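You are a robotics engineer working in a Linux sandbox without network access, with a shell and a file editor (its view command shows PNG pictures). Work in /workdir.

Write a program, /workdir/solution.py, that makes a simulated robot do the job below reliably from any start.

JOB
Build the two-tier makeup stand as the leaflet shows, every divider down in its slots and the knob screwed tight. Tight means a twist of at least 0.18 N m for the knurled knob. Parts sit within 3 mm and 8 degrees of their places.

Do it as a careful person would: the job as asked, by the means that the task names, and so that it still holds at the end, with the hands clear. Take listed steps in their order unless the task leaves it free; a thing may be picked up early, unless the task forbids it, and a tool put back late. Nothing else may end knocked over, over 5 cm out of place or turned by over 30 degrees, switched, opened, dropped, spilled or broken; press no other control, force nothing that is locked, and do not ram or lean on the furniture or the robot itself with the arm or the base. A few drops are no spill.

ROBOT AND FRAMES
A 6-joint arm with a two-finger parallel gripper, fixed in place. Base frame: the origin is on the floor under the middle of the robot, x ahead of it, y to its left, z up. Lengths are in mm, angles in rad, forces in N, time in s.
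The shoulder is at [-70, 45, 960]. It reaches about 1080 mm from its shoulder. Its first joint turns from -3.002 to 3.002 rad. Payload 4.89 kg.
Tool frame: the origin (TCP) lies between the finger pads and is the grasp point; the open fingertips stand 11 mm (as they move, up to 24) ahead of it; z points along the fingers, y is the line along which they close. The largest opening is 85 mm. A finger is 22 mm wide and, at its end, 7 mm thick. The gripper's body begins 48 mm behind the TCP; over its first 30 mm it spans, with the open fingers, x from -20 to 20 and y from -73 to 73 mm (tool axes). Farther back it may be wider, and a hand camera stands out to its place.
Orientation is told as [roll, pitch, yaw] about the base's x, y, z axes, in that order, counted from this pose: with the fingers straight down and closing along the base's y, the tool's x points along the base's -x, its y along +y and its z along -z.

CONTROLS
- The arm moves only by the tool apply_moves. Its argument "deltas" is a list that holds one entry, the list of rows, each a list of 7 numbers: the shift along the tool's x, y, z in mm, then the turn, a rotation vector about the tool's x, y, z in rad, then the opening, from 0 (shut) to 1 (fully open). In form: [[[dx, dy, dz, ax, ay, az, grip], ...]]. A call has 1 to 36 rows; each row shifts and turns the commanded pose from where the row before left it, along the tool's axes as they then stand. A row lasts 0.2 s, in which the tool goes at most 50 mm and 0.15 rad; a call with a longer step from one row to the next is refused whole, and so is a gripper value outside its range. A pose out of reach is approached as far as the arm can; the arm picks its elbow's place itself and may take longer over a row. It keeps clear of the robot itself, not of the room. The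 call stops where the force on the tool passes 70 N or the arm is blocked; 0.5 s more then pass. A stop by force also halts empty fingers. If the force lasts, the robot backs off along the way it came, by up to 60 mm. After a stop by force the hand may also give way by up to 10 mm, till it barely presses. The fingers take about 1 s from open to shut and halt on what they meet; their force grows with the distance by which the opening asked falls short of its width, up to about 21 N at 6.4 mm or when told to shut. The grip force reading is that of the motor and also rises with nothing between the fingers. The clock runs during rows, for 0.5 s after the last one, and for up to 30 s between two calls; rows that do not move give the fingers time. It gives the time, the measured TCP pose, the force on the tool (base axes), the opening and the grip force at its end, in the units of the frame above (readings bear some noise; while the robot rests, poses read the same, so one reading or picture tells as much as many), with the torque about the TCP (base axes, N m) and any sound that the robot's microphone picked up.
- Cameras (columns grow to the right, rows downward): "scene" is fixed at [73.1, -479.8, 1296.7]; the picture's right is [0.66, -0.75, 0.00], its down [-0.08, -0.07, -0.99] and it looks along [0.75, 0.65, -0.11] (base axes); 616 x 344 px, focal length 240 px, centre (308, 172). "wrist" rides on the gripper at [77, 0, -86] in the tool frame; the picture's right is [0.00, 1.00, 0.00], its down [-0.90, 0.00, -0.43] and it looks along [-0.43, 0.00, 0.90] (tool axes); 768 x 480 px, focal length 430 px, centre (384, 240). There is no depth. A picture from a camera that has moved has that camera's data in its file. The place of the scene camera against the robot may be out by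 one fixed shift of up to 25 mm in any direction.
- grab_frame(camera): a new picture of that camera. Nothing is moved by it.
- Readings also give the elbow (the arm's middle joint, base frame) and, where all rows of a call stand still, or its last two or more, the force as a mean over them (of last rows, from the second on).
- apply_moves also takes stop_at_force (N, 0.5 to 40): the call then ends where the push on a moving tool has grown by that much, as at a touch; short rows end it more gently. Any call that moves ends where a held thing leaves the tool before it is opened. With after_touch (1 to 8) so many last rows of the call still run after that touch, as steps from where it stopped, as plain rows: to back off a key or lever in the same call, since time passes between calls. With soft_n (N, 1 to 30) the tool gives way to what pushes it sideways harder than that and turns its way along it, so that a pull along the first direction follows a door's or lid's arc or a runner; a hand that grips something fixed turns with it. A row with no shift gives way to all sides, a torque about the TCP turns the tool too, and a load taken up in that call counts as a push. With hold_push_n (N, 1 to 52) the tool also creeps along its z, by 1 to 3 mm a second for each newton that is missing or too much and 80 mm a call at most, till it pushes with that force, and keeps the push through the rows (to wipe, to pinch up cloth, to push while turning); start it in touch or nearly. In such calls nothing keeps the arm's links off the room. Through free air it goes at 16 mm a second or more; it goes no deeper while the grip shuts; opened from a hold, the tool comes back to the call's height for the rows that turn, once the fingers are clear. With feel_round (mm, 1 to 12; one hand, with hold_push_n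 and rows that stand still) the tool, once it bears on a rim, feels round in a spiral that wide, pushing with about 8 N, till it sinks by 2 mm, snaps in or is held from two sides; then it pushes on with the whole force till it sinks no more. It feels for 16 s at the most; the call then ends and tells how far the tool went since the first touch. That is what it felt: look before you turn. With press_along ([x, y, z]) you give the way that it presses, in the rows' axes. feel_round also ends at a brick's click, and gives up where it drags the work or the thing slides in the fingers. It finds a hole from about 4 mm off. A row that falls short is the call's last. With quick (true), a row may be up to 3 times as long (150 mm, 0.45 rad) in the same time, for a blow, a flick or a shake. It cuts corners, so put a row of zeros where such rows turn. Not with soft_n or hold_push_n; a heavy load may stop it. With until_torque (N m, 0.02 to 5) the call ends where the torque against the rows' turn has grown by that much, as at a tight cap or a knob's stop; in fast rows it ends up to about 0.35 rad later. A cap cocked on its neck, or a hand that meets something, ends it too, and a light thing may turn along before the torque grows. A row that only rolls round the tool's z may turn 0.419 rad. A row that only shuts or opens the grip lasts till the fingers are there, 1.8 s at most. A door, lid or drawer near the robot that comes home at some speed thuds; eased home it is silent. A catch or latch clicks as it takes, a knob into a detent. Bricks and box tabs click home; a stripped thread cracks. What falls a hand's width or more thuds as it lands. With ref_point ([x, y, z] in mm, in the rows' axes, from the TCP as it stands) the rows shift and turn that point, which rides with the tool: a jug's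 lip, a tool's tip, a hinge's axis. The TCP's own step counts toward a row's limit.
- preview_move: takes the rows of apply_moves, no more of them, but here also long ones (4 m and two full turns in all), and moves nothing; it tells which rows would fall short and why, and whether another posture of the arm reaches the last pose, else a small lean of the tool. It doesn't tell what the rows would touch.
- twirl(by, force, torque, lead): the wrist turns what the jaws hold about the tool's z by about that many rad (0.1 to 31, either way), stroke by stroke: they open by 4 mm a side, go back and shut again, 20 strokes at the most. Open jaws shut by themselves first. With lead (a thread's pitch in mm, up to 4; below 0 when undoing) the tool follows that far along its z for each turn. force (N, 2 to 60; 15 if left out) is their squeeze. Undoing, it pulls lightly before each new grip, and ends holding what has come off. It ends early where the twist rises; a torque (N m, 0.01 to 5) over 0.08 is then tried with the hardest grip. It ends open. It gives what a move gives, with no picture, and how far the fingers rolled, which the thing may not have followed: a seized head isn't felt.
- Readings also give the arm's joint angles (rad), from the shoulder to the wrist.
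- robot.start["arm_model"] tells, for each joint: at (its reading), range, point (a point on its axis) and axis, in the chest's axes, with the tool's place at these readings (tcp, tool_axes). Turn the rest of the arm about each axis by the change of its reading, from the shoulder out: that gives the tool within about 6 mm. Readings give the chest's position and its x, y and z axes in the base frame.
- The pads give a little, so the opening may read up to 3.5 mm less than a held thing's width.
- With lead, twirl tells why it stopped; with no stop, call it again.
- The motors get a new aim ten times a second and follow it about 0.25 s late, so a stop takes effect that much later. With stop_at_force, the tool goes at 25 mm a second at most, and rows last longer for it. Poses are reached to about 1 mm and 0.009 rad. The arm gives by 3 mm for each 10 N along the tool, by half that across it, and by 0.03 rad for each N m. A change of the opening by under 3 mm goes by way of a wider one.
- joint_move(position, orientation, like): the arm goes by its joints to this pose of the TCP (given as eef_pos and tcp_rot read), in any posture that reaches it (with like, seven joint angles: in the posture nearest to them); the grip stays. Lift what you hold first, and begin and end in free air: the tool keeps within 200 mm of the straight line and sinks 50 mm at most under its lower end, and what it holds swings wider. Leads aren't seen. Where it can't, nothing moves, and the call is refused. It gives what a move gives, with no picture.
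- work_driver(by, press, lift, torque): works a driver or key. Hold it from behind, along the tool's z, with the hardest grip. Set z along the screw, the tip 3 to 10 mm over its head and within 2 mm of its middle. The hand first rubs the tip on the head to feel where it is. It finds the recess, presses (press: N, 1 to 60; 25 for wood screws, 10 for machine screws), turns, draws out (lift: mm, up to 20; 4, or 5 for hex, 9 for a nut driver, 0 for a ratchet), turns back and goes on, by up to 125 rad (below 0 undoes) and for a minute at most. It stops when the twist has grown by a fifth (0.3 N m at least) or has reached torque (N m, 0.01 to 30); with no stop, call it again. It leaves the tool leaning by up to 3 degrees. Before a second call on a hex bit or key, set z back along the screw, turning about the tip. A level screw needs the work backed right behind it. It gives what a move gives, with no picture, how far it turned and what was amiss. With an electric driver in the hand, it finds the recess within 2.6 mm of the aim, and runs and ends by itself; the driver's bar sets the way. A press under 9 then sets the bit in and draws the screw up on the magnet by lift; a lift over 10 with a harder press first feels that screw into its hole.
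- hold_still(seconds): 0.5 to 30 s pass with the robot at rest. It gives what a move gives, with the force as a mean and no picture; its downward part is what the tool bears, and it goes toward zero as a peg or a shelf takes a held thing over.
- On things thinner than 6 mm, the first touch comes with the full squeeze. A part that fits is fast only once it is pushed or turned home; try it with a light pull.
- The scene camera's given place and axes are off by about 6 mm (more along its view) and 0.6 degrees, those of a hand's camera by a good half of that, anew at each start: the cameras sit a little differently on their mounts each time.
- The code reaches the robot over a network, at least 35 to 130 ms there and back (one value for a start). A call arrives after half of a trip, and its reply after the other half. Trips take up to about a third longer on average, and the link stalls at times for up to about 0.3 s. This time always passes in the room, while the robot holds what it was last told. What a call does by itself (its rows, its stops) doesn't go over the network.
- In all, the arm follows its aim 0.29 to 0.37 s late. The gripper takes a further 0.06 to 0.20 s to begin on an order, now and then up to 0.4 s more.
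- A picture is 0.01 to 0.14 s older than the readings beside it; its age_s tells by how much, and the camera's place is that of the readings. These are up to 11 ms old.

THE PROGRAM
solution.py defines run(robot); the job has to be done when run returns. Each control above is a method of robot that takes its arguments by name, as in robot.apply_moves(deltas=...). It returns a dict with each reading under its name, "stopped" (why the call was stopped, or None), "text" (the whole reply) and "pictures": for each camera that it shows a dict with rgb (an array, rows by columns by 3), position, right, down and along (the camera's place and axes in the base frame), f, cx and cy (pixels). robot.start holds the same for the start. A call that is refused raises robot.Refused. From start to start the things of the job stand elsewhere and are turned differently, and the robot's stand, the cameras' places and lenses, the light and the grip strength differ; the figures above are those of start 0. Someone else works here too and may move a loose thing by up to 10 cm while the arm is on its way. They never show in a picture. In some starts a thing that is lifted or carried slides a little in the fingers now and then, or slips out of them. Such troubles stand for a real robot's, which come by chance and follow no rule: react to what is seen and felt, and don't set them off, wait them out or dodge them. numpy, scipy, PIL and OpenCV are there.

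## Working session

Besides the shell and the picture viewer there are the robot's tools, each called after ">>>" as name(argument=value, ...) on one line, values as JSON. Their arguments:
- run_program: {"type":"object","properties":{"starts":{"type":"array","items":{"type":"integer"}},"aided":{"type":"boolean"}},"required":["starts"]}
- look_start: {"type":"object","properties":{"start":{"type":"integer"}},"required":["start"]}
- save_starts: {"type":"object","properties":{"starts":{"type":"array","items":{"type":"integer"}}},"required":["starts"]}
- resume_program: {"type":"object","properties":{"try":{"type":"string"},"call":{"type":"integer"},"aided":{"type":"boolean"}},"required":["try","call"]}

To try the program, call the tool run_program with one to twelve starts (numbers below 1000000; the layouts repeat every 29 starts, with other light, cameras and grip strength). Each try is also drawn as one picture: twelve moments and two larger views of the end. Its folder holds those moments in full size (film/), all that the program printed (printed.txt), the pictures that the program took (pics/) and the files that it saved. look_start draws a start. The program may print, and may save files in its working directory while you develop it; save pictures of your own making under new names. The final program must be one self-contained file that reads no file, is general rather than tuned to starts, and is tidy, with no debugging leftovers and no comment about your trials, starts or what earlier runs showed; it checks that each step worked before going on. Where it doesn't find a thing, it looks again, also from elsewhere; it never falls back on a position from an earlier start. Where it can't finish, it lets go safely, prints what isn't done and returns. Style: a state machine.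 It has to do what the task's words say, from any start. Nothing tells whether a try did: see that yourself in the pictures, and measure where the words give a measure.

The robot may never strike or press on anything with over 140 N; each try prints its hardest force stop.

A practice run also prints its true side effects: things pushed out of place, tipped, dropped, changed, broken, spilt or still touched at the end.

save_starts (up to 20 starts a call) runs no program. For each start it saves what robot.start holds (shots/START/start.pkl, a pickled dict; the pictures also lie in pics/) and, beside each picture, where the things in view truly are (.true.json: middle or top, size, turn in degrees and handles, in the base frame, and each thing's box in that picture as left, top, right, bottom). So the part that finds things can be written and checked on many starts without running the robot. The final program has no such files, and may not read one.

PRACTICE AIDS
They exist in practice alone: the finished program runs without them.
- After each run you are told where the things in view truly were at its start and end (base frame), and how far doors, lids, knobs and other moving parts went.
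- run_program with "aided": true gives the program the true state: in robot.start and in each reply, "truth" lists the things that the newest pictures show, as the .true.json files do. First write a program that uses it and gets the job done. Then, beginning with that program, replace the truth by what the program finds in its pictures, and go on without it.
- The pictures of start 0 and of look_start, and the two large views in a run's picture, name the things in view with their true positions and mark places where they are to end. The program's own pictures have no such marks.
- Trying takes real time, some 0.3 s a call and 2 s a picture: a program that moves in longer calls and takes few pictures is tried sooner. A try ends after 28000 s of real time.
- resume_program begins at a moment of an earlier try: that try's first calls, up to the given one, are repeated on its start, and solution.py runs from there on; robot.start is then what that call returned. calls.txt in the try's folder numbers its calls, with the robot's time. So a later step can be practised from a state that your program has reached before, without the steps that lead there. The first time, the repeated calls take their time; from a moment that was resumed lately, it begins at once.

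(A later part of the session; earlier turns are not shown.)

```bash
cd /workdir && ls -la . src tmp && cat src/a_geometry.py src/b_arm.py
```

```text
.:
total 44
drwxr-xr-x  8 agent agent  4096 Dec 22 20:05 .
drwxr-xr-x 22 root  root   4096 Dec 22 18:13 ..
drwxr-xr-x  2 agent agent  4096 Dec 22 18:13 pics
drwxr-xr-x 42 agent agent  4096 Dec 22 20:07 runs
drwxr-xr-x 42 agent agent  4096 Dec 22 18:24 shots
-rw-r--r--  1 agent agent 11160 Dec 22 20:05 solution.py
drwxr-xr-x  2 agent agent  4096 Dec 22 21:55 src
drwxr-xr-x  3 agent agent  4096 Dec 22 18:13 start0
drwxr-xr-x  2 agent agent  4096 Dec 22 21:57 tmp

src:
total 60
drwxr-xr-x 2 agent agent  4096 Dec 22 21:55 .
drwxr-xr-x 8 agent agent  4096 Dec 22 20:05 ..
-rw-r--r-- 1 agent agent  2448 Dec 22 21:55 a_geometry.py
-rw-r--r-- 1 agent agent  6923 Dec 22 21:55 b_arm.py
-rw-r--r-- 1 agent agent  4851 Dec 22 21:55 c_parts.py
-rw-r--r-- 1 agent agent 14335 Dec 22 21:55 d_vision.py
-rw-r--r-- 1 agent agent 11219 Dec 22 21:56 e_scene.py
-rw-r--r-- 1 agent agent  1627 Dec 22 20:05 t_collect.py

tmp:
total 27000
drwxr-xr-x 2 agent agent    4096 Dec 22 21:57 .
drwxr-xr-x 8 agent agent    4096 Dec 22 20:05 ..
-rw-r--r-- 1 agent agent 2325899 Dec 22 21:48 a.png
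-rw-r--r-- 1 agent agent  463189 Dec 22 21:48 b.png
-rw-r--r-- 1 agent agent    3541 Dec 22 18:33 ba.py
-rw-r--r-- 1 agent agent 1058505 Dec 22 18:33 c.png
-rw-r--r-- 1 agent agent    2311 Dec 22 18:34 geo.py
-rw-r--r-- 1 agent agent 1066358 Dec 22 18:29 l0.png
-rw-r--r-- 1 agent agent 2440912 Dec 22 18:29 l1.png
-rw-r--r-- 1 agent agent     461 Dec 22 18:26 lf.py
-rw-r--r-- 1 agent agent     483 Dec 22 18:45 lg.py
-rw-r--r-- 1 agent agent     734 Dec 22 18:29 m2.py
-rw-r--r-- 1 agent agent     740 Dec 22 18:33 mk.py
-rw-r--r-- 1 agent agent     815 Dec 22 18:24 mont.py
-rw-r--r-- 1 agent agent    2732 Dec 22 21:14 mounts.pkl
-rw-r--r-- 1 agent agent 2244501 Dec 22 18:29 p1.png
-rw-r--r-- 1 agent agent 2146032 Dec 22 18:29 p2.png
-rw-r--r-- 1 agent agent 1468129 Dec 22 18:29 p3.png
-rw-r--r-- 1 agent agent 3422074 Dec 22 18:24 scenes0.png
-rw-r--r-- 1 agent agent 3405897 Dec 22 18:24 scenes1.png
-rw-r--r-- 1 agent agent 3638231 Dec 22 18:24 scenes2.png
-rw-r--r-- 1 agent agent     316 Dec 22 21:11 t1.py
-rw-r--r-- 1 agent agent    1205 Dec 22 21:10 t2.py
-rw-r--r-- 1 agent agent    1548 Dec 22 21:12 t3.py
-rw-r--r-- 1 agent agent    1501 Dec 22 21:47 t4.py
-rw-r--r-- 1 agent agent    2825 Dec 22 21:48 t5.py
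-rw-r--r-- 1 agent agent    2095 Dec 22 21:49 t6.py
-rw-r--r-- 1 agent agent     861 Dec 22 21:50 t7.py
-rw-r--r-- 1 agent agent    1241 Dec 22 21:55 t8.py
-rw-r--r-- 1 agent agent     862 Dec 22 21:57 t9.py
-rw-r--r-- 1 agent agent     511 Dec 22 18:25 tab.py
-rw-r--r-- 1 agent agent    7866 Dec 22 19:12 test1.py
-rw-r--r-- 1 agent agent    2024 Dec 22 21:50 vis.py
-rw-r--r-- 1 agent agent 3851698 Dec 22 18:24 wr.png
"""Builds the two-tier makeup stand of the leaflet and screws its knob tight.

The program is a state machine (class Job). It finds every part with the wrist
camera, which it first calibrates on the rim of the stand's base, and fits the
parts in the leaflet's order. Lengths are in mm, angles in rad, forces in N.
A pose is a 4 x 4 matrix in the robot's base frame.
"""
import itertools
from dataclasses import dataclass

import cv2
import numpy as np
from scipy.ndimage import gaussian_filter1d
from scipy.spatial.transform import Rotation

# ------------------------------------------------------------------ geometry

UP = np.array([0.0, 0.0, 1.0])
QUARTER = np.pi / 2
FINGERS_DOWN = np.diag([-1.0, 1.0, -1.0])


def frame(position=(0, 0, 0), axes=np.eye(3)):
    pose = np.eye(4)
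    pose[:3, :3], pose[:3, 3] = axes, position
    return pose


def turn(vector):
    return Rotation.from_rotvec(vector).as_matrix()


def turn_between(start, goal):
    """The rotation vector, in the axes of start, that leads to goal."""
    return Rotation.from_matrix(start[:3, :3].T @ goal[:3, :3]).as_rotvec()


def upright(position, yaw=0.0):
    return frame(position, turn(yaw * UP))


def spun(pose, angle):
    """The pose, turned about its own z axis."""
    return pose @ upright((0, 0, 0), angle)


def shifted(pose, shift):
    return frame(pose[:3, 3] + shift, pose[:3, :3])


def turned(pose, vector, about):
    rotation = turn(vector)
    return frame(about + rotation @ (pose[:3, 3] - about), rotation @ pose[:3, :3])


def apply(pose, points):
    return np.asarray(points, float) @ pose[:3, :3].T + pose[:3, 3]


def inverse(pose):
    return frame(-pose[:3, :3].T @ pose[:3, 3], pose[:3, :3].T)


def direction(angle):
    return np.array([np.cos(angle), np.sin(angle), 0.0])


def wrap(angle, period=2 * np.pi):
    return (angle + period / 2) % period - period / 2


def yaw_of(pose):
    return np.arctan2(pose[1, 0], pose[0, 0])


def gap(first, second):
    """The level distance between two points."""
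    return np.hypot(first[0] - second[0], first[1] - second[1])


def attitude(heading, lean=0.0, roll=0.0):
    """Tool axes: the camera faces the heading, and the fingers lean toward it."""
    return Rotation.from_euler('xyz', [roll, -lean, heading]).as_matrix() @ FINGERS_DOWN


def heading_lean_roll(pose):
    roll, pitch, yaw = Rotation.from_matrix(pose[:3, :3] @ FINGERS_DOWN).as_euler('xyz')
    return yaw, -pitch, roll




# ----------------------------------------------------------------------- arm

FULL_OPENING = 85.0
CAMERA = frame([77.0, 0.0, -86.7], turn([0, -0.445, 0]) @ turn(QUARTER * UP))
ARM_LENGTH, WRIST_SIDE, WRIST_LINK, HAND_LENGTH = 817.0, 134.0, 100.0, 242.0
WRIST_RANGE = 2.9
MOST_ROWS = 36


def fingertip(opening):
    """How far the fingertips stand ahead of the TCP."""
    return np.sqrt(57.5 ** 2 - (opening / 2 - 5.6) ** 2) - 33.0


class Arm:
    """Moves the tool to absolute poses by keeping track of the commanded pose (aim)."""

    def __init__(self, robot):
        self.robot = robot
        self.reading = robot.start
        self.aim = self.pose
        self.grip = FULL_OPENING
        first_joint = robot.start['arm_model']['point'][0]
        self.shoulder = np.add(robot.start['chest position'], first_joint)

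    @property
    def pose(self):
        roll, pitch, yaw = self.reading['tcp_rot']
        return frame(self.reading['eef_pos'], attitude(yaw, -pitch, roll))

    @property
    def opening(self):
        return self.reading['opening']

    @property
    def force(self):
        return np.array(self.reading.get('mean force', self.reading['ft_force']))

    def bearing(self, point):
        return np.arctan2(point[1] - self.shoulder[1], point[0] - self.shoulder[0])

    def around(self, bearing, radius, z):
        return self.shoulder * [1, 1, 0] + radius * direction(bearing) + z * UP

    def posture(self, pose):
        """The reach that is left at a pose, and the last joint's angle there."""
        along = pose[:3, 2]
        wrist = pose[:3, 3] - HAND_LENGTH * along - self.shoulder
        radius = max(np.hypot(*wrist[:2]), WRIST_SIDE + 1)
        swing = np.arctan2(wrist[1], wrist[0]) - np.arcsin(WRIST_SIDE / radius)
        side = direction(swing + QUARTER)
        link = np.cross(along, side)
        link /= np.linalg.norm(link)
        forearm_end = wrist - WRIST_LINK * link - WRIST_SIDE * side
        twist = np.arctan2(link @ pose[:3, 1], np.cross(link, along) @ pose[:3, 1])
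        return ARM_LENGTH - np.linalg.norm(forearm_end), twist

    def reaches(self, pose, margin=8.0):
        spare, twist = self.posture(pose)
        return spare > margin and abs(twist) < WRIST_RANGE

    def within_reach(self, pose):
        """The pose, drawn toward the robot as far as it has to be."""
        for _ in range(100):
            if self.posture(pose)[0] > 4:
                break
            pose = shifted(pose, -5 * direction(self.bearing(pose[:3, 3])))
        return pose

    def viewpoint(self, target, distance, heading=0.0, lean=0.0, aside=0.0):
        """A pose within reach for a look at the target. The heading counts from the target's bearing."""
        bearing = self.bearing(target)
        axes = attitude(bearing + heading, lean)
        pose = frame(target + axes @ ([0, aside, 0] - apply(CAMERA, distance * UP)), axes)
        for _ in range(12):
            if self.posture(pose)[0] > 10:
                break
            pose = turned(pose, -0.05 * direction(bearing + QUARTER), target)
        return self.within_reach(pose)

    def follow(self, path, rest=0, guard=None):
        """Runs one row to each pose of the path, then rows of rest; tells whether it got to the end.

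        guard stops the move at that rise of the force.
        """
        path = [self.aim] + list(path)
        path += path[-1:] * rest
        options = {'stop_at_force': guard} if guard else {}
        for start in range(0, len(path) - 1, MOST_ROWS):
            part = path[start:start + MOST_ROWS + 1]
            rows = [[*apply(inverse(a), b[:3, 3]), *turn_between(a, b), self.grip / FULL_OPENING]
                    for a, b in zip(part, part[1:])]
            self.reading = self.robot.apply_moves(deltas=[np.array(rows).tolist()], **options)
            if self.reading['stopped'] or np.linalg.norm(self.pose[:3, 3] - part[-1][:3, 3]) > 20:
                self.aim = self.stopping_place(part)
                return False
        self.aim = path[-1]
        return True

    def stopping_place(self, path):
        """The commanded pose after a move that ended early."""
        here = self.pose[:3, 3]
        start, way = path[0][:3, 3], path[-1][:3, 3] - path[0][:3, 3]
        on_line = start + way * ((here - start) @ way) / max(way @ way, 1e-9)
        straight = np.linalg.norm(turn_between(path[0], path[-1])) < 0.03
        if straight and np.linalg.norm(on_line - here) < 3:
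            return frame(on_line, path[-1][:3, :3])
        return self.pose

    def line(self, goal, step=30.0, **options):
        """Moves straight to the goal, by at most step in a row."""
        way, rotation = goal[:3, 3] - self.aim[:3, 3], turn_between(self.aim, goal)
        count = int(np.ceil(max(1, np.linalg.norm(way) / step, np.linalg.norm(rotation) / 0.13)))
        shares = np.arange(1, count + 1) / count
        return self.follow([frame(self.aim[:3, 3] + s * way, self.aim[:3, :3] @ turn(s * rotation))
                            for s in shares], **options)

    def rise(self, height, step=30.0, **options):
        return self.line(shifted(self.aim, height * UP), step, **options)

    def travel(self, goal, height):
        """Goes round the robot to the goal, with the TCP at least at this height on the way."""
        def polar(pose):
            position = pose[:3, 3]
            heading, lean, roll = heading_lean_roll(pose)
            bearing, twist = self.bearing(position), self.posture(pose)[1]
            ahead = wrap(heading - bearing + twist) - twist
            return np.array([bearing, gap(position, self.shoulder), position[2], ahead, lean, roll])

        def placed(bearing, radius, z, ahead, lean, roll):
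            return self.within_reach(frame(self.around(bearing, radius, z), attitude(bearing + ahead, lean, roll)))

        stops = np.array([polar(self.aim)] * 2 + [polar(goal)] * 2)
        stops[1:3, 2] = np.maximum(stops[1:3, 2], height)
        path = []
        for a, b in zip(stops, stops[1:]):
            change = np.abs(b - a)
            length = np.linalg.norm([change[0] * max(a[1], b[1]), change[1], change[2]])
            angle = np.linalg.norm([b[0] + b[3] - a[0] - a[3], change[4], change[5]])
            count = int(np.ceil(max(length / 32, angle / 0.12) - 1e-6))
            path += [placed(*(a + (b - a) * (i + 1) / count)) for i in range(count)]
            path += path[-1:] * (count > 0)
        return self.follow(path or [goal])

    def open(self, opening):
        """Sets the opening (0 shuts the grip) and waits for the fingers."""
        self.grip = opening
        self.follow([self.aim])

    def twirl(self, **options):
        """Turns what is between the fingers stroke by stroke; gives the reason why it stopped."""
        self.reading = self.robot.twirl(**options)
        self.aim, self.grip = self.pose, self.opening
        return self.reading['stopped'] or ''
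```

```bash
cd /workdir && cat src/c_parts.py src/d_vision.py
```

```text
# --------------------------------------------------------------------- parts
# A part's own frame has its origin in the middle of its underside.

TABLE = 740.0
RACK_FLOOR, RACK_PITCH = TABLE + 6, 36.0
POST_TOP, STUD_TOP = TABLE + 125, TABLE + 142
SLOT_END = 11.0     # from the stand's axis to a divider's inner end


def circle(radius, z, first=0.0, last=2 * np.pi, count=49):
    angles = np.linspace(first, last, count)
    return np.c_[radius * np.cos(angles), radius * np.sin(angles), np.full(count, z)]


def cylinder(radius, bottom, top):
    return np.r_[circle(radius, bottom)[1:], circle(radius, top)[1:]]


def box(xs, ys, zs):
    return np.array(list(itertools.product(xs, ys, zs)), float)


def plate(length, height, thickness=4.0, corner=3.0):
    """A standing plate with rounded corners."""
    x, z = circle(corner, 0, 0.01, 2 * np.pi - 0.01, 24)[:, :2].T
    x, z = x + np.sign(x) * (length / 2 - corner), z + np.sign(z) * (height / 2 - corner)
    return np.array([[a, y, b + height / 2] for a, b in zip(x, z) for y in (-thickness / 2, thickness / 2)])


def edge(line, spacing):
    """Cuts a line into short pieces. Seen from above, an edge has its brighter side on the left."""
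    line = np.asarray(line, float)
    along = np.r_[0, np.cumsum(np.linalg.norm(np.diff(line, axis=0), axis=1))]
    stops = np.linspace(0, along[-1], max(int(along[-1] / spacing), 1) + 1)
    points = np.array([np.interp(stops, along, line[:, i]) for i in range(3)]).T
    return np.stack([points[:-1], points[1:]], 1)


def fourfold(*edges):
    return np.concatenate([apply(upright((0, 0, 0), k * QUARTER), e) for k in range(4) for e in edges])


def rib_edges(first, last, z):
    return fourfold(*[edge([(a, y, z), (b, y, z)], 1.0) for a, b, y in (
        (first, last, 2.6), (last, first, 6.1), (last, first, -2.6), (first, last, -6.1))])


def hub_edges(z):
    return fourfold(edge(circle(19, z, 0.2, QUARTER - 0.2), 1.5),
                    edge([(6.3, 5, z), (6.3, -5, z)], 1.5),
                    edge([(12, 2.35, z), (18, 2.35, z)], 1.5),
                    edge([(18, -2.35, z), (12, -2.35, z)], 1.5))


@dataclass
class Grip:
    """How a part is taken."""
    width: float            # between the fingers
    opening: float          # on the way to it
    low: float              # the height on the part of the fingertips
    high: float             # the height of the top of what they hold
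    angle: float = 0.0      # from the part's x axis to the hand's heading


@dataclass(eq=False)
class Kind:
    """What all parts of one sort have in common."""
    name: str
    colour: str
    body: np.ndarray            # the corners of its convex hull
    seat: float                 # the height of its underside in the finished stand
    period: float = 0.0         # the turn after which it looks the same (0: round)
    grip: Grip = None
    rim: np.ndarray = None      # edges on its top that stand for its outline
    marks: np.ndarray = None    # further edges on its top

    @property
    def radius(self):
        return self.body[:, 0].max()

    @property
    def height(self):
        return self.body[:, 2].max()

    def turns(self):
        """The turns about its axis that change nothing; of a round part, a choice of them."""
        return np.arange(0, 6.28, self.period or np.pi / 8)


BASE = Kind('base', 'white', cylinder(97.1, 4, 32), TABLE, QUARTER, None,
            edge(circle(97.1, 31.9, count=181), 3.4), rib_edges(86, 92, 29))
TIER = Kind('upper tier', 'white', cylinder(75.1, 0, 18), TABLE + 78, QUARTER, Grip(21, 42, 5.3, 16),
            edge(circle(75.1, 17.9, count=181), 2.7), rib_edges(64, 70, 15))
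TALL_HUB = Kind('tall hub', 'brass', cylinder(19, 0, 62), TABLE + 16, QUARTER,
                Grip(38, 58, 43, 62, QUARTER / 2), marks=hub_edges(62))
SHORT_HUB = Kind('short hub', 'brass', cylinder(19, 0, 30), TABLE + 94, QUARTER,
                 Grip(38, 58, 8, 30, QUARTER / 2), marks=hub_edges(30))
TALL_DIVIDER = Kind('tall divider', 'teal', plate(82, 60), TABLE + 16, np.pi, Grip(4, 22, 39, 60))
SHORT_DIVIDER = Kind('short divider', 'pink', plate(60, 40), TABLE + 82, np.pi, Grip(4, 22, 18, 40))
DISC = Kind('top disc', 'white', np.r_[cylinder(25, 1, 8), cylinder(24, 0, 9)], TABLE + 124,
            grip=Grip(50, 70, 1.0, 9))
KNOB = Kind('knob', 'brass', np.r_[cylinder(15, 8, 22), cylinder(12.3, 8, 25), cylinder(9, 0, 8)], TABLE + 133,
            grip=Grip(30, 50, 5, 22))

POST = np.r_[box((-6, 6), (-6, 6), (16, 121)), box((-3.5, 3.5), (-3.5, 3.5), (121, 142))]
RACKS = {TALL_DIVIDER: box((-30, 30), (-78, 78), (-6, 12)), SHORT_DIVIDER: box((-22, 22), (-78, 78), (-6, 12))}
DIVIDERS = {TALL_DIVIDER: (TALL_HUB, BASE), SHORT_DIVIDER: (SHORT_HUB, TIER)}   # and what holds their ends
LEAFLET = [TALL_HUB, *[TALL_DIVIDER] * 4, TIER, SHORT_HUB, *[SHORT_DIVIDER] * 4, DISC, KNOB]


# -------------------------------------------------------------------- vision

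UNSEEN = 0.45   # what a hidden pixel counts for in a match


def first(items):
    return items[0]


def finger_blocks(opening):
    """Convex blocks that make up both fingers, in the tool's frame."""
    y, z = opening / 2, fingertip(opening)
    pad = box((-11, 11), (y, y + 7.5), (z - 38, z))
    backing = np.r_[box((-8, 8), (y + 7, y + 10), (z - 8,)), box((-8, 8), (y + 7, y + 16), (z - 22, z - 40))]
    inner_link = np.r_[box((-19.5, 19.5), (y + 0.5, y + 14), (z - 50, z - 37)), box((-19.5, 19.5), (6, 19), (-84,))]
    outer_link = np.r_[box((-14, 14), (y + 8, y + 20), (z - 38, z - 50)),
                       box((-14, 14), (y + 24, y + 32), (z - 50, z - 66)),
                       box((-14, 14), (38, 68), (-90,))]
    return [block * [1, side, 1] for side in (1, -1) for block in (pad, backing, inner_link, outer_link)]


def grown(mask, margin):
    return cv2.dilate(np.uint8(mask), cv2.getStructuringElement(cv2.MORPH_ELLIPSE, (2 * margin + 1,) * 2)) > 0


def sample(image, pixels):
    pixels = np.asarray(pixels, np.float32)
    return cv2.remap(image, pixels[..., 0], pixels[..., 1], cv2.INTER_CUBIC, borderMode=cv2.BORDER_REPLICATE)


def robust_solve(misses, values, scale):
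    """Least squares that pay little heed to misses beyond scale, and hold the values near 0 +- 1."""
    for _ in range(8):
        miss = misses(values)
        slopes = np.array([misses(values + 1e-4 * unit) - miss for unit in np.eye(len(values))]).T / 1e-4
        weighted = slopes.T / (1 + (miss / scale) ** 2) / (3 * scale) ** 2
        values = values - np.linalg.solve(weighted @ slopes + np.eye(len(values)), weighted @ miss + values)
    return values


class View:
    """One picture of the wrist camera, and ways to find parts in it."""

    def __init__(self, picture, mount, opening):
        axes = np.array([picture['right'], picture['down'], picture['along']]).T
        self.given = frame(picture['position'], Rotation.from_matrix(axes).as_matrix())
        self.tool = self.given @ inverse(CAMERA)
        self.camera = self.given @ mount
        self.focal = picture['f']
        self.middle = np.array([picture['cx'], picture['cy']]) - 0.5
        self.size = picture['rgb'].shape[:2]
        self.fingers = self.cover([apply(self.tool, block) for block in finger_blocks(opening)], 3)
        self.tints, self.masks = self.sort_colours(np.asarray(picture['rgb'], np.float32))

    def sort_colours(self, rgb):
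        """For each colour of the parts, a tint that is high on them and a mask of them."""
        smooth = cv2.GaussianBlur(rgb, (0, 0), 0.8)
        most, least = smooth.max(2), smooth.min(2)
        grey = (least > 0.72 * most) & (most > 35) & (most < 140) & ~self.fingers
        table = np.median(smooth[grey], 0) if grey.mean() > 0.03 else np.full(3, 80.0)
        balance = np.float32(table.mean() / table)
        red, green, blue = cv2.split(rgb * balance)
        tints = {'white': (rgb * balance).min(2), 'brass': red - blue, 'teal': green - red, 'pink': red - green}
        red, green, blue = cv2.split(smooth * balance)
        most, least = (smooth * balance).max(2), (smooth * balance).min(2)
        golden = (red > green) & (green > 0.5 * red) & (blue < 0.4 * red) & (red - blue > 10)
        gleaming = (red > 225) & (green > 0.82 * red) & (blue < 0.7 * red)
        return tints, {'table': grey,
                       'white': (least > 0.7 * most) & (least > 1.6 * table.mean()),
                       'brass': grown(golden | gleaming, 2) & (blue < 0.72 * red),
                       'teal': (red < 0.72 * green) & (blue > 0.6 * green) & (green - red > 12),
                       'pink': (green < 0.8 * red) & (blue > 0.95 * green) & (red - green > 18)}

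    def project(self, points, camera=None):
        camera = self.camera if camera is None else camera
        seen = (np.asarray(points) - camera[:3, 3]) @ camera[:3, :3]
        return self.middle + self.focal * seen[..., :2] / np.maximum(seen[..., 2:], 5.0)

    def on_level(self, pixels, z):
        """The points at this height that pixels show."""
        rays = (pixels - self.middle) / self.focal @ self.camera[:3, :2].T + self.camera[:3, 2]
        return self.camera[:3, 3] + rays * (z - self.camera[2, 3]) / np.minimum(rays[..., 2:], -0.05)

    def cover(self, solids, margin=0, corner=(0, 0), size=None):
        """The pixels that convex solids cover, in the picture or in a window of it."""
        canvas = np.zeros(size or self.size, np.uint8)
        for solid in solids:
            pixels = np.clip(self.project(solid) - corner, -4000, 4000)
            cv2.fillConvexPoly(canvas, cv2.convexHull(np.int32(pixels * 16)), 1, shift=4)
        return grown(canvas, margin)

    def shows(self, pixels, hidden):
        column, row = np.rint(pixels).astype(int).T
        inside = (column > 3) & (column < self.size[1] - 4) & (row > 3) & (row < self.size[0] - 4)
        return inside & ~hidden[row * inside, column * inside]

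    # Rough places, by silhouettes.

    def evidence(self, colours, closing, hidden):
        """How much each pixel speaks for lying on a part, and for lying beside it."""
        mask = np.uint8(np.any([self.masks[colour] for colour in colours], 0) & ~hidden)
        mask = cv2.morphologyEx(mask, cv2.MORPH_CLOSE, np.ones((closing, closing), np.uint8)) > 0
        return [np.where(hidden, UNSEEN, layer).astype(np.float32) for layer in (mask, ~mask & ~self.masks['white'])]

    def match(self, solids, pose, reach, evidence):
        """Slides the silhouette of solids over the picture. Gives the best score (1 at most) and its pose."""
        placed = [apply(pose, solid) for solid in solids]
        pixels = self.project(np.concatenate(placed))
        if np.ptp(pixels, axis=0).max() > 900:
            return 0.0, pose
        corner = np.floor(pixels.min(0)).astype(int) - 12
        width, height = np.ceil(pixels.max(0)).astype(int) + 13 - corner
        inside = self.cover(placed, 0, corner, (height, width))
        slack = 1 + min(int(cv2.distanceTransform(np.uint8(inside), cv2.DIST_L2, 3).max() / 30), 8)
        beside = grown(inside, slack + 3) & ~grown(inside, slack)
        score = -1.0
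        for layer, shape in zip(evidence, (inside, beside)):
            window = cv2.warpAffine(layer, np.c_[np.eye(2), reach - corner], (width + 2 * reach, height + 2 * reach),
                                    flags=cv2.INTER_NEAREST, borderValue=UNSEEN)
            score = score + cv2.matchTemplate(window, np.float32(shape / shape.sum()), cv2.TM_CCORR)
        _, best, _, place = cv2.minMaxLoc(score)
        middle = np.concatenate(placed).mean(0)
        return best, shifted(pose, self.on_level(self.project(middle) + place - reach, middle[2]) - middle)

    def sightings(self, colours, solids, z, yaws, hidden):
        """Matches a shape that stands at height z to the patches of its colours: (score, pose) for each."""
        corners = np.concatenate(solids)
        level = z + corners[:, 2].mean()
        span = np.ptp(corners, axis=0).max() * self.focal / max(self.camera[2, 3] - level, 100.0)
        evidence = self.evidence(colours, 2 * int(span / 24 * (len(yaws) == 1)) + 1, hidden)
        mask = cv2.resize(np.float32(evidence[0] > UNSEEN), None, fx=0.25, fy=0.25, interpolation=cv2.INTER_AREA)
        near, far = (cv2.GaussianBlur(mask, (0, 0), span * share / 4, borderType=cv2.BORDER_CONSTANT)
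                     for share in (0.25, 0.5))
        patchiness, found = near - far, []
        for _ in range(8):
            _, strength, _, spot = cv2.minMaxLoc(patchiness)
            if strength < 0.015:
                break
            cv2.circle(patchiness, spot, int(span / 6) + 1, 0.0, -1)
            place = self.on_level(4.0 * np.array(spot) + 1.5, level) * [1, 1, 0] + z * UP
            score, pose = max((self.match(solids, upright(place, yaw), int(span / 2), evidence) for yaw in yaws),
                              key=first)
            for spread in (0.12, 0.04, 0.01) if score > 0.2 else ():
                turns = np.linspace(-spread, spread, 5) if len(yaws) > 1 else [0.0]
                score, pose = max((self.match(solids, spun(pose, angle), 12, evidence) for angle in turns), key=first)
            found.append((score, pose))
        return found

    # Exact places, by edges.

    def outline(self, kind, pose):
        """The edges by which a part stands out in this view, in the part's frame."""
        if kind.rim is not None:
            eye = apply(inverse(pose), self.camera[:3, 3])
            return kind.rim[kind.rim[:, 0, :2] @ eye[:2] < 1.05 * kind.radius ** 2]
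        pixels = np.float32(self.project(apply(pose, kind.body)))
        hull = cv2.convexHull(pixels, clockwise=True, returnPoints=False)[:, 0]
        return edge(kind.body[np.r_[hull, hull[0]]], 1.0)

    def across(self, pieces):
        """The pixels in the middle of pieces of edge, and the normals toward their darker side."""
        ends = self.project(pieces)
        along = ends[:, 1] - ends[:, 0]
        return ends.mean(1), along[:, ::-1] * [-1, 1] / np.maximum(np.linalg.norm(along, axis=1, keepdims=True), 1e-6)

    def find_edges(self, colour, pieces, reach, hidden):
        """Looks for each piece of edge within reach pixels to either side of it.

        Gives the pixels found, the normals there, and which pieces were in view and were found.
        """
        middle, normal = self.across(pieces)
        steps = np.arange(-reach - 2, reach + 2.01, 0.25)
        profile = sample(self.tints[colour], middle[:, None] + normal[:, None] * steps[:, None])
        fall = -4 * gaussian_filter1d(profile, 3, axis=1, order=1, mode='nearest')
        peaks = (fall[:, 8:-8] >= fall[:, 7:-9]) & (fall[:, 8:-8] > fall[:, 9:-7])
        merit = peaks * fall[:, 8:-8] * (1 - 0.5 * (steps[8:-8] / reach) ** 2)
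        best = merit.argmax(1) + 8
        before, peak, after = (fall[np.arange(len(best)), best + k] for k in (-1, 0, 1))
        offset = steps[best] + 0.125 * (before - after) / np.minimum(before - 2 * peak + after, -1e-6)
        pixels = middle + normal * np.clip(offset, -reach, reach)[:, None]
        visible = self.shows(middle, hidden)
        return pixels, normal, visible, visible & (merit.max(1) > 2.5) & self.shows(pixels, hidden)

    def clearest(self, colour, pieces, poses, hidden):
        """The one of the poses at which these pieces of edge show the most contrast."""
        def contrast(pose):
            middle, normal = self.across(apply(pose, pieces))
            inner, outer = sample(self.tints[colour], [middle - 1.5 * normal, middle + 1.5 * normal])
            return np.sum(np.clip(inner - outer, -40, 40) * self.shows(middle, hidden))
        return max(poses, key=contrast)

    def edges(self, kind, pose):
        outline = self.outline(kind, pose)
        return outline if kind.marks is None else np.r_[outline, kind.marks]

    def fit(self, kind, pose, doubt, hidden, reaches=(5, 3, 2), marks=True):
        """Moves a part's model onto its edges. Gives the pose and the share of its edges that fit.

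        doubt says how far the pose may be out: three shifts, and three turns about a point
        near its top, in the part's axes.
        """
        doubt, pivot = np.asarray(doubt, float), (kind.height - 10) * UP
        free = np.flatnonzero(doubt)

        def moved(values):
            change = np.zeros(6)
            change[free] = values * doubt[free]
            return pose @ turned(frame(change[:3]), change[3:], pivot + change[:3])

        def misses(values):
            return ((self.project(apply(moved(values), pieces.mean(1))) - pixels) * normal).sum(1)

        best = np.zeros(len(free))
        for reach in reaches:
            pieces = (self.edges if marks and reach < 5 else self.outline)(kind, moved(best))
            pixels, normal, visible, found = self.find_edges(kind.colour, apply(moved(best), pieces), reach, hidden)
            if found.sum() < 12:
                return pose, 0.0
            best = robust_solve(lambda values: misses(values)[found], best, max(reach / 5, 0.4))
        return moved(best), np.sum(found & (np.abs(misses(best)) < 1.2)) / max(visible.sum(), 0.2 * len(pieces))

    def measure(self, kind, pose, hidden):
        """Fits a standing part whose place is known to some mm and, unless it is a divider, whose turn is not."""
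        if kind.period == QUARTER:
            pose = self.fit(kind, pose, (4, 4, 0, 0, 0, 0), hidden, (8, 4), marks=False)[0]
            turns = [spun(pose, angle) for angle in np.arange(-QUARTER / 2, QUARTER / 2, 0.012)]
            pose = self.clearest(kind.colour, kind.marks, turns, hidden)
        return self.fit(kind, pose, (3, 3, 0, 0, 0, 0.05 * bool(kind.period)), hidden)


def calibrate(views, bases):
    """Finds how the camera sits on its mount from views of the base and its rough pose in each.

    Gives the mount, the base's pose and the least share of the rim that fits in any view.
    """
    doubt = np.array([5, 5, 5, 0.01, 0.01, 0.01, 20, 20, 0.1])
    start = upright(np.r_[np.mean([base[:2, 3] for base in bases], 0), TABLE])

    def unpack(values):
        change = values * doubt
        return frame(change[:3], turn(change[3:6])), shifted(start, change[6:])

    def misses(values):
        trial_mount, trial_base = unpack(values)
        return [((view.project(apply(trial_base, points), view.given @ trial_mount) - pixels) * normal).sum(1)
                for view, (points, pixels, normal, _) in zip(views, seen)]

    best = np.zeros(9)
    for reach, scale in ((2, 5.0), (4, 1.0), (2, 0.4)):
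        seen = []
        for view, base in zip(views, bases):
            pieces = view.outline(BASE, base)
            pixels, normal, visible, found = view.find_edges('white', apply(base, pieces), reach, view.fingers)
            seen.append((pieces.mean(1)[found], pixels[found], normal[found], max(visible.sum(), 30)))
        best = robust_solve(lambda values: np.concatenate(misses(values)), best, scale)
        mount, base = unpack(best)
        bases = [base] * len(views)
        for view in views:
            view.camera = view.given @ mount
    return mount, base, min(np.sum(np.abs(miss) < 0.9) / item[3] for miss, item in zip(misses(best), seen))
```

```bash
cd /workdir && cat src/e_scene.py; cat tmp/vis.py; cat tmp/t8.py
```

```text
# --------------------------------------------------------------------- scene

def columns(solid):
    """Points that fill the space under a solid's top, down to the table."""
    top = solid[solid[:, 2] > solid[:, 2].max() - 3.5]
    hull = top[cv2.convexHull(np.float32(top[:, :2]), returnPoints=False)[:, 0]]
    outline = edge(np.r_[hull, hull[:1]], 3.0)[:, 0] * [1, 1, 0]
    return np.concatenate([outline + z * UP for z in np.arange(solid[:, 2].max(), TABLE, -6.0)])


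class Scene:
    """What is known of the things on the table."""

    def __init__(self):
        self.base = None        # the exact pose of the stand's base
        self.fitted = []        # (kind, pose in the base's frame) for each part on the stand
        self.seen = {}          # kind: (score, poses) of the loose parts, as last seen
        self.racks = {}         # kind of divider: the pose of its rack
        self.vacated = []       # the places from which parts were taken
        self.table_bearings = []

    def left(self, kind):
        """How many parts of this kind are still to be fitted."""
        return LEAFLET.count(kind) - sum(other is kind for other, _ in self.fitted)

    def place_of(self, kind):
        """A fitted part's pose in the base's frame."""
        return next((place for other, place in self.fitted if other is kind), np.eye(4))

    def tray(self):
        """The stand's uppermost tray, by whose rim the stand is measured."""
        return BASE if self.left(TIER) else TIER

    def stand(self, above=-1.0):
        """The stand's convex solids in the base's frame, but for those that end under a height."""
        solids = [BASE.body, POST] + [apply(place, kind.body) for kind, place in self.fitted]
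        return [solid for solid in solids if solid[:, 2].max() > above]

    def stand_cover(self, view, above=-1.0):
        return view.cover([apply(self.base, solid) for solid in self.stand(above)], 2)

    def obstacles(self, but=None):
        """Points on everything that the hand has to keep clear of, but for the loose part at one pose."""
        solids = [apply(self.base, solid) for solid in self.stand()]
        solids += [apply(pose, RACKS[kind]) for kind, pose in self.racks.items()]
        solids += [apply(pose, kind.body) for kind, (_, poses) in self.seen.items() for pose in poses
                   if kind is not BASE and pose is not but]
        return np.concatenate([columns(solid) for solid in solids])

    def sightings(self, view, kind, hidden):
        """Where a view may show the stand, a loose part or a row of dividers: (score, poses) for each."""
        if kind is BASE:
            solids = [solid for solid in self.stand() if np.hypot(*solid.mean(0)[:2]) < 10]
            found = view.sightings(('white', 'brass', 'teal', 'pink') if self.fitted else ('white',),
                                   solids, TABLE, [0.0], hidden)
            return [(score, [pose]) for score, pose in found if score > (0.45 if self.base is not None else 0.6)]
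        if self.base is not None:
            hidden = hidden | self.stand_cover(view)
        if kind not in DIVIDERS:
            found = view.sightings([kind.colour], [kind.body], TABLE, [0.0], hidden)
            return [(score, [pose]) for score, pose in found if score > 0.7]
        count = self.left(kind)
        row = [frame((0, (i - (count - 1) / 2) * RACK_PITCH, 0)) for i in range(count)]
        found = view.sightings([kind.colour], [apply(place, kind.body) for place in row], RACK_FLOOR,
                               np.arange(0, np.pi, 0.15 if count > 1 else 0.08), hidden)
        return [(score, [pose @ place for place in row]) for score, pose in found if score > 0.5]

    def note(self, view, kinds, hidden):
        """Records what a view shows of these kinds. Each patch of it goes to the kind that matches best."""
        found = [(score, kind, poses) for kind in kinds for score, poses in self.sightings(view, kind, hidden)]
        taken = []
        for score, kind, poses in sorted(found, key=first, reverse=True):
            pixel = view.project(apply(poses[0], kind.height / 2 * UP))
            if any(other is kind or other.colour == kind.colour and gap(pixel, spot) < 30 for other, spot in taken):
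                continue
            taken.append((kind, pixel))
            if score > self.seen.get(kind, (0.0,))[0] - 0.05:
                self.seen[kind] = score, poses
                if len(poses) == 4:
                    self.racks[kind] = frame((poses[0][:3, 3] + poses[3][:3, 3]) / 2, poses[0][:3, :3])

    def note_table(self, view, arm):
        """Records in which directions from the robot a view shows the table."""
        rows, cols = np.nonzero(~grown(~view.masks['table'], 10)[::12, ::12])
        points = view.on_level(12.0 * np.c_[cols, rows], TABLE)
        self.table_bearings += [arm.bearing(point) for point in points if 500 < gap(point, arm.shoulder) < 1000]

    def free_slots(self, kind):
        filled = [round(np.arctan2(place[1, 3], place[0, 3]) / QUARTER) % 4
                  for other, place in self.fitted if other is kind]
        return [slot for slot in range(4) if slot not in filled]

    def seat(self, kind, slot=None):
        """Where a part belongs, in the base's frame. A divider's x axis points away from the post."""
        if kind not in DIVIDERS:
            return frame((kind.seat - TABLE) * UP)
        hub, tray = DIVIDERS[kind]
        inner = apply(self.place_of(hub), 15 * direction(slot * QUARTER))
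        outer = apply(self.place_of(tray), (tray.radius - 7) * direction(slot * QUARTER))
        yaw = np.arctan2(outer[1] - inner[1], outer[0] - inner[0])
        middle = inner * [1, 1, 0] + (SLOT_END - 15 + kind.radius) * direction(yaw)
        return upright(middle + (kind.seat - TABLE) * UP, yaw)


# ------------------------------------------------------------------ planning

CARRYING_HEIGHT = STUD_TOP + 20     # of a held part's underside
FREE_HEIGHT = STUD_TOP + 50         # of the TCP with an empty hand
MOST_DROP = {TALL_HUB: 40, TALL_DIVIDER: 8}     # how far they may slide home where the hand can't follow
LEANS = sorted(np.arange(-8, 9) / 10, key=lambda lean: abs(lean) + lean / 4)


def hand_blocks(opening):
    """The boxes that hold the hand and its camera: least and greatest x, y (to either side) and z."""
    y, z = opening / 2, fingertip(opening)
    return np.array([[(-11, y, z - 38), (11, y + 8, z)],
                     [(-8, y, z - 38), (8, y + 15, z - 8)],
                     [(-20, y, -90), (20, y + 32, z - 37)],
                     [(-20, 0, -90), (20, 73, -48)],
                     [(-45, 0, -260), (45, 50, -78)],
                     [(20, 0, -130), (100, 25, -68)]])


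def clearance(tool, openings, obstacles):
    """How far the hand stays from the obstacles and, but for its fingertips, from the table."""
    blocks = np.concatenate([hand_blocks(opening) for opening in openings])
    points = apply(inverse(tool), obstacles)
    points[:, 1] = np.abs(points[:, 1])
    points = points[(points[:, 1] < 90) & (np.abs(points[:, 0]) < 120)][:, None]
    outside = np.maximum(np.maximum(blocks[:, 0] - points, points - blocks[:, 1]), 0)
    lowest = apply(tool, box(*blocks[-1].T))[:, 2].min()
    return min(np.linalg.norm(outside, axis=2).min(initial=20.0), lowest - TABLE - 5)


def grip_pose(kind, angle, lean):
    """The tool's pose in the frame of the part that it holds."""
    grip, axes = kind.grip, attitude(kind.grip.angle + angle, lean)
    thin = grip.high - grip.low < 12
    aside = np.clip(30 * lean, -6, 6) * thin        # the pads then bear with their lower corner
    middle = (grip.low + grip.high) / 2
    to_tip = (middle - grip.low - (11 - abs(aside)) * abs(np.sin(lean))) / np.cos(lean)
    return frame(middle * UP + axes @ [-aside, 0, to_tip - fingertip(grip.width)], axes)


def lift_off(kind):
    """How far a part is lifted straight up to be clear of its neighbours."""
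    return kind.height + 10 if kind in DIVIDERS else 35.0


class Planner:
    """Chooses among the ways to hold a part, by the arm's reach and the room for the hand."""

    def __init__(self, arm, scene):
        self.arm, self.scene = arm, scene

    def grips(self, kind, pose, obstacles):
        """The ways to take a part, the least leaning first: (cost, the tool's pose in its frame)."""
        for lean in LEANS:
            options = []
            for angle in kind.turns():
                grip = grip_pose(kind, angle, lean)
                tool = pose @ grip
                if self.arm.reaches(tool) and self.arm.reaches(shifted(tool, lift_off(kind) * UP)):
                    room = clearance(tool, (kind.grip.width, kind.grip.opening), obstacles)
                    if room > 2.5:
                        cost = abs(lean) + lean / 4 + 0.01 * abs(self.arm.posture(tool)[1]) + 0.2 / room
                        options.append((cost, grip))
            yield from sorted(options, key=first)

    def placing(self, kind, held, slot, obstacles):
        """The best turn of a held part on the stand and how far over its seat it is let go, or None."""
        options = []
        for angle in kind.turns():
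            tool = self.scene.base @ spun(self.scene.seat(kind, slot), angle) @ inverse(held)
            if not (self.arm.reaches(tool) and self.arm.reaches(shifted(tool, (CARRYING_HEIGHT - kind.seat) * UP))):
                continue
            openings = kind.grip.width, kind.grip.width + 12
            drop = next((drop for drop in range(0, MOST_DROP.get(kind, 0) + 1, 2)
                         if clearance(shifted(tool, drop * UP), openings, obstacles) > 1.5), None)
            if drop is not None:
                twist = self.arm.posture(tool)[1]
                options.append((abs(twist + 2.4 if kind is KNOB else twist) + drop / 4, angle, drop))
        return min(options)[1:] if options else None

    def best_grip(self, kind, pose, slot, obstacles):
        """The cheapest grip by which the part at this pose can also be fitted: (cost, grip), or (inf, None)."""
        for cost, grip in self.grips(kind, pose, obstacles):
            upright_hand = abs(heading_lean_roll(grip)[1]) < 0.01
            if (upright_hand or kind is not KNOB) and self.placing(kind, inverse(grip), slot, obstacles):
                return cost, grip
        return np.inf, None

    def choose(self, kind):
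        """Which loose part of this kind to take, by what grip and for which slot: (pose, grip, slot)."""
        poses = self.scene.seen[kind][1]
        if gap(poses[0][:3, 3], self.arm.shoulder) > gap(poses[-1][:3, 3], self.arm.shoulder):
            poses.reverse()
        slots = self.scene.free_slots(kind) if kind in DIVIDERS else [None]
        table = []
        for pose in poses:
            obstacles = self.scene.obstacles(but=pose)
            table.append([self.best_grip(kind, pose, slot, obstacles) for slot in slots])
        order = min(itertools.permutations(range(len(slots))),
                    key=lambda order: sum(min(row[i][0], 9.0) * (1.1 - n / 30)
                                          for n, (row, i) in enumerate(zip(table, order))))
        return poses[0], table[0][order[0]][1], slots[order[0]]
import pickle,sys,glob,os,time
import numpy as np,cv2
from PIL import Image
np.set_printoptions(precision=2,suppress=True,linewidth=200)
def source(*names):
    return ''.join(open(f).read() for n in names for f in sorted(glob.glob(f'/workdir/src/{n}_*.py')))
def load(run,n):
    r=pickle.load(open(f'/workdir/runs/{run}/{n}.pkl','rb')); return r
def montage(ims,cols,out,sc=1):
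    ims=[cv2.resize(a,None,fx=sc,fy=sc,interpolation=cv2.INTER_AREA if sc<1 else cv2.INTER_CUBIC) for a in ims]
    while len(ims)%cols: ims.append(ims[0]*0)
    Image.fromarray(np.vstack([np.hstack(ims[i:i+cols]) for i in range(0,len(ims),cols)])).save('/workdir/tmp/'+out)
def showmask(v,rgb):
    o=(rgb*0.45).astype(np.uint8)
    for c,col in dict(white=(255,255,255),brass=(255,200,0),teal=(0,255,220),pink=(255,80,200)).items(): o[v.masks[c]]=col
    return o
def overlay(v,rgb,kind,pose,hidden,sc=3,pad=25,size=None,text=''):
    pieces=v.outline(kind,pose)
    if kind.marks is not None: pieces=np.r_[pieces,kind.marks]
    P=np.asarray(pieces)@pose[:3,:3].T+pose[:3,3]
    uv=v.project(P.mean(1)); c=(uv.min(0)+uv.max(0))/2; h=size or (np.ptp(uv,axis=0).max()/2+pad); N=400; s=N/2/h
    M=np.array([[s,0,N/2-s*c[0]],[0,s,N/2-s*c[1]]])
    o=cv2.warpAffine(rgb,M,(N,N),flags=cv2.INTER_CUBIC)
    vis=v.shows(uv,hidden)
    for p,k in zip(uv@M[:,:2].T+M[:,2],vis): cv2.circle(o,(int(p[0]*16),int(p[1]*16)),12,(255,0,0) if k else (0,0,255),-1,cv2.LINE_AA,4)
    cv2.putText(o,text,(3,16),0,0.5,(255,255,0),1,cv2.LINE_AA)
    return o
def layouts():
    import json
    out={}
    for n in range(29):
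        d=f'/workdir/shots/{n}'; s=pickle.load(open(d+'/start.pkl','rb')); T={}
        for f in glob.glob(d+'/pics/*.true.json')+glob.glob(d+'/*.true.json'):
            D={}
            for t in json.load(open(f))['things']: D.setdefault(t['name'],[]).append(t)
            for k,v in D.items():
                if len(v)>len(T.get(k,[])): T[k]=v
        out[n]=(s,T)
    return out
class Fake:
    def __init__(s,start): s.start=start
from vis import *
exec(source('a','b','c','d','e'))
N={'tall hub':TALL_HUB,'upper tier':TIER,'short hub':SHORT_HUB,'top disc':DISC,'knurled knob':KNOB,'tall divider':TALL_DIVIDER,'short divider':SHORT_DIVIDER}
for n,(s,T) in layouts().items():
    t0=time.time(); arm=Arm(Fake(s)); sc=Scene(); pl=Planner(arm,sc)
    P=lambda t,z:upright([*t['centre'][:2],z],np.radians(t['yaw']))
    sc.base=P(T['stand base'][0],TABLE)
    for name,k in N.items():
        if name in T and len(T[name])==LEAFLET.count(k):
            ps=[P(t,RACK_FLOOR if k in DIVIDERS else TABLE) for t in T[name]]; sc.seen[k]=(1,ps)
            if len(ps)==4: sc.racks[k]=frame((ps[0][:3,3]+ps[3][:3,3])/2,ps[0][:3,:3])
    line='%2d'%n
    for k in LEAFLET:
        if k not in sc.seen: line+='    ?    '; sc.fitted.append((k,sc.seat(k,sc.free_slots(k)[0] if k in DIVIDERS else None))); continue
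        pose,grip,slot=pl.choose(k)
        if grip is None: line+='  NONE   '
        else:
            ang,drop=pl.placing(k,inverse(grip),slot,sc.obstacles(pose)); line+=' %4.1f/%s%s'%(heading_lean_roll(grip)[1],'%-2d'%drop if slot is None else 's%d'%slot,' ')
        sc.seen[k][1].pop(0); sc.fitted.append((k,sc.seat(k,slot)))
    print(line,'%.0fs'%(time.time()-t0))
```

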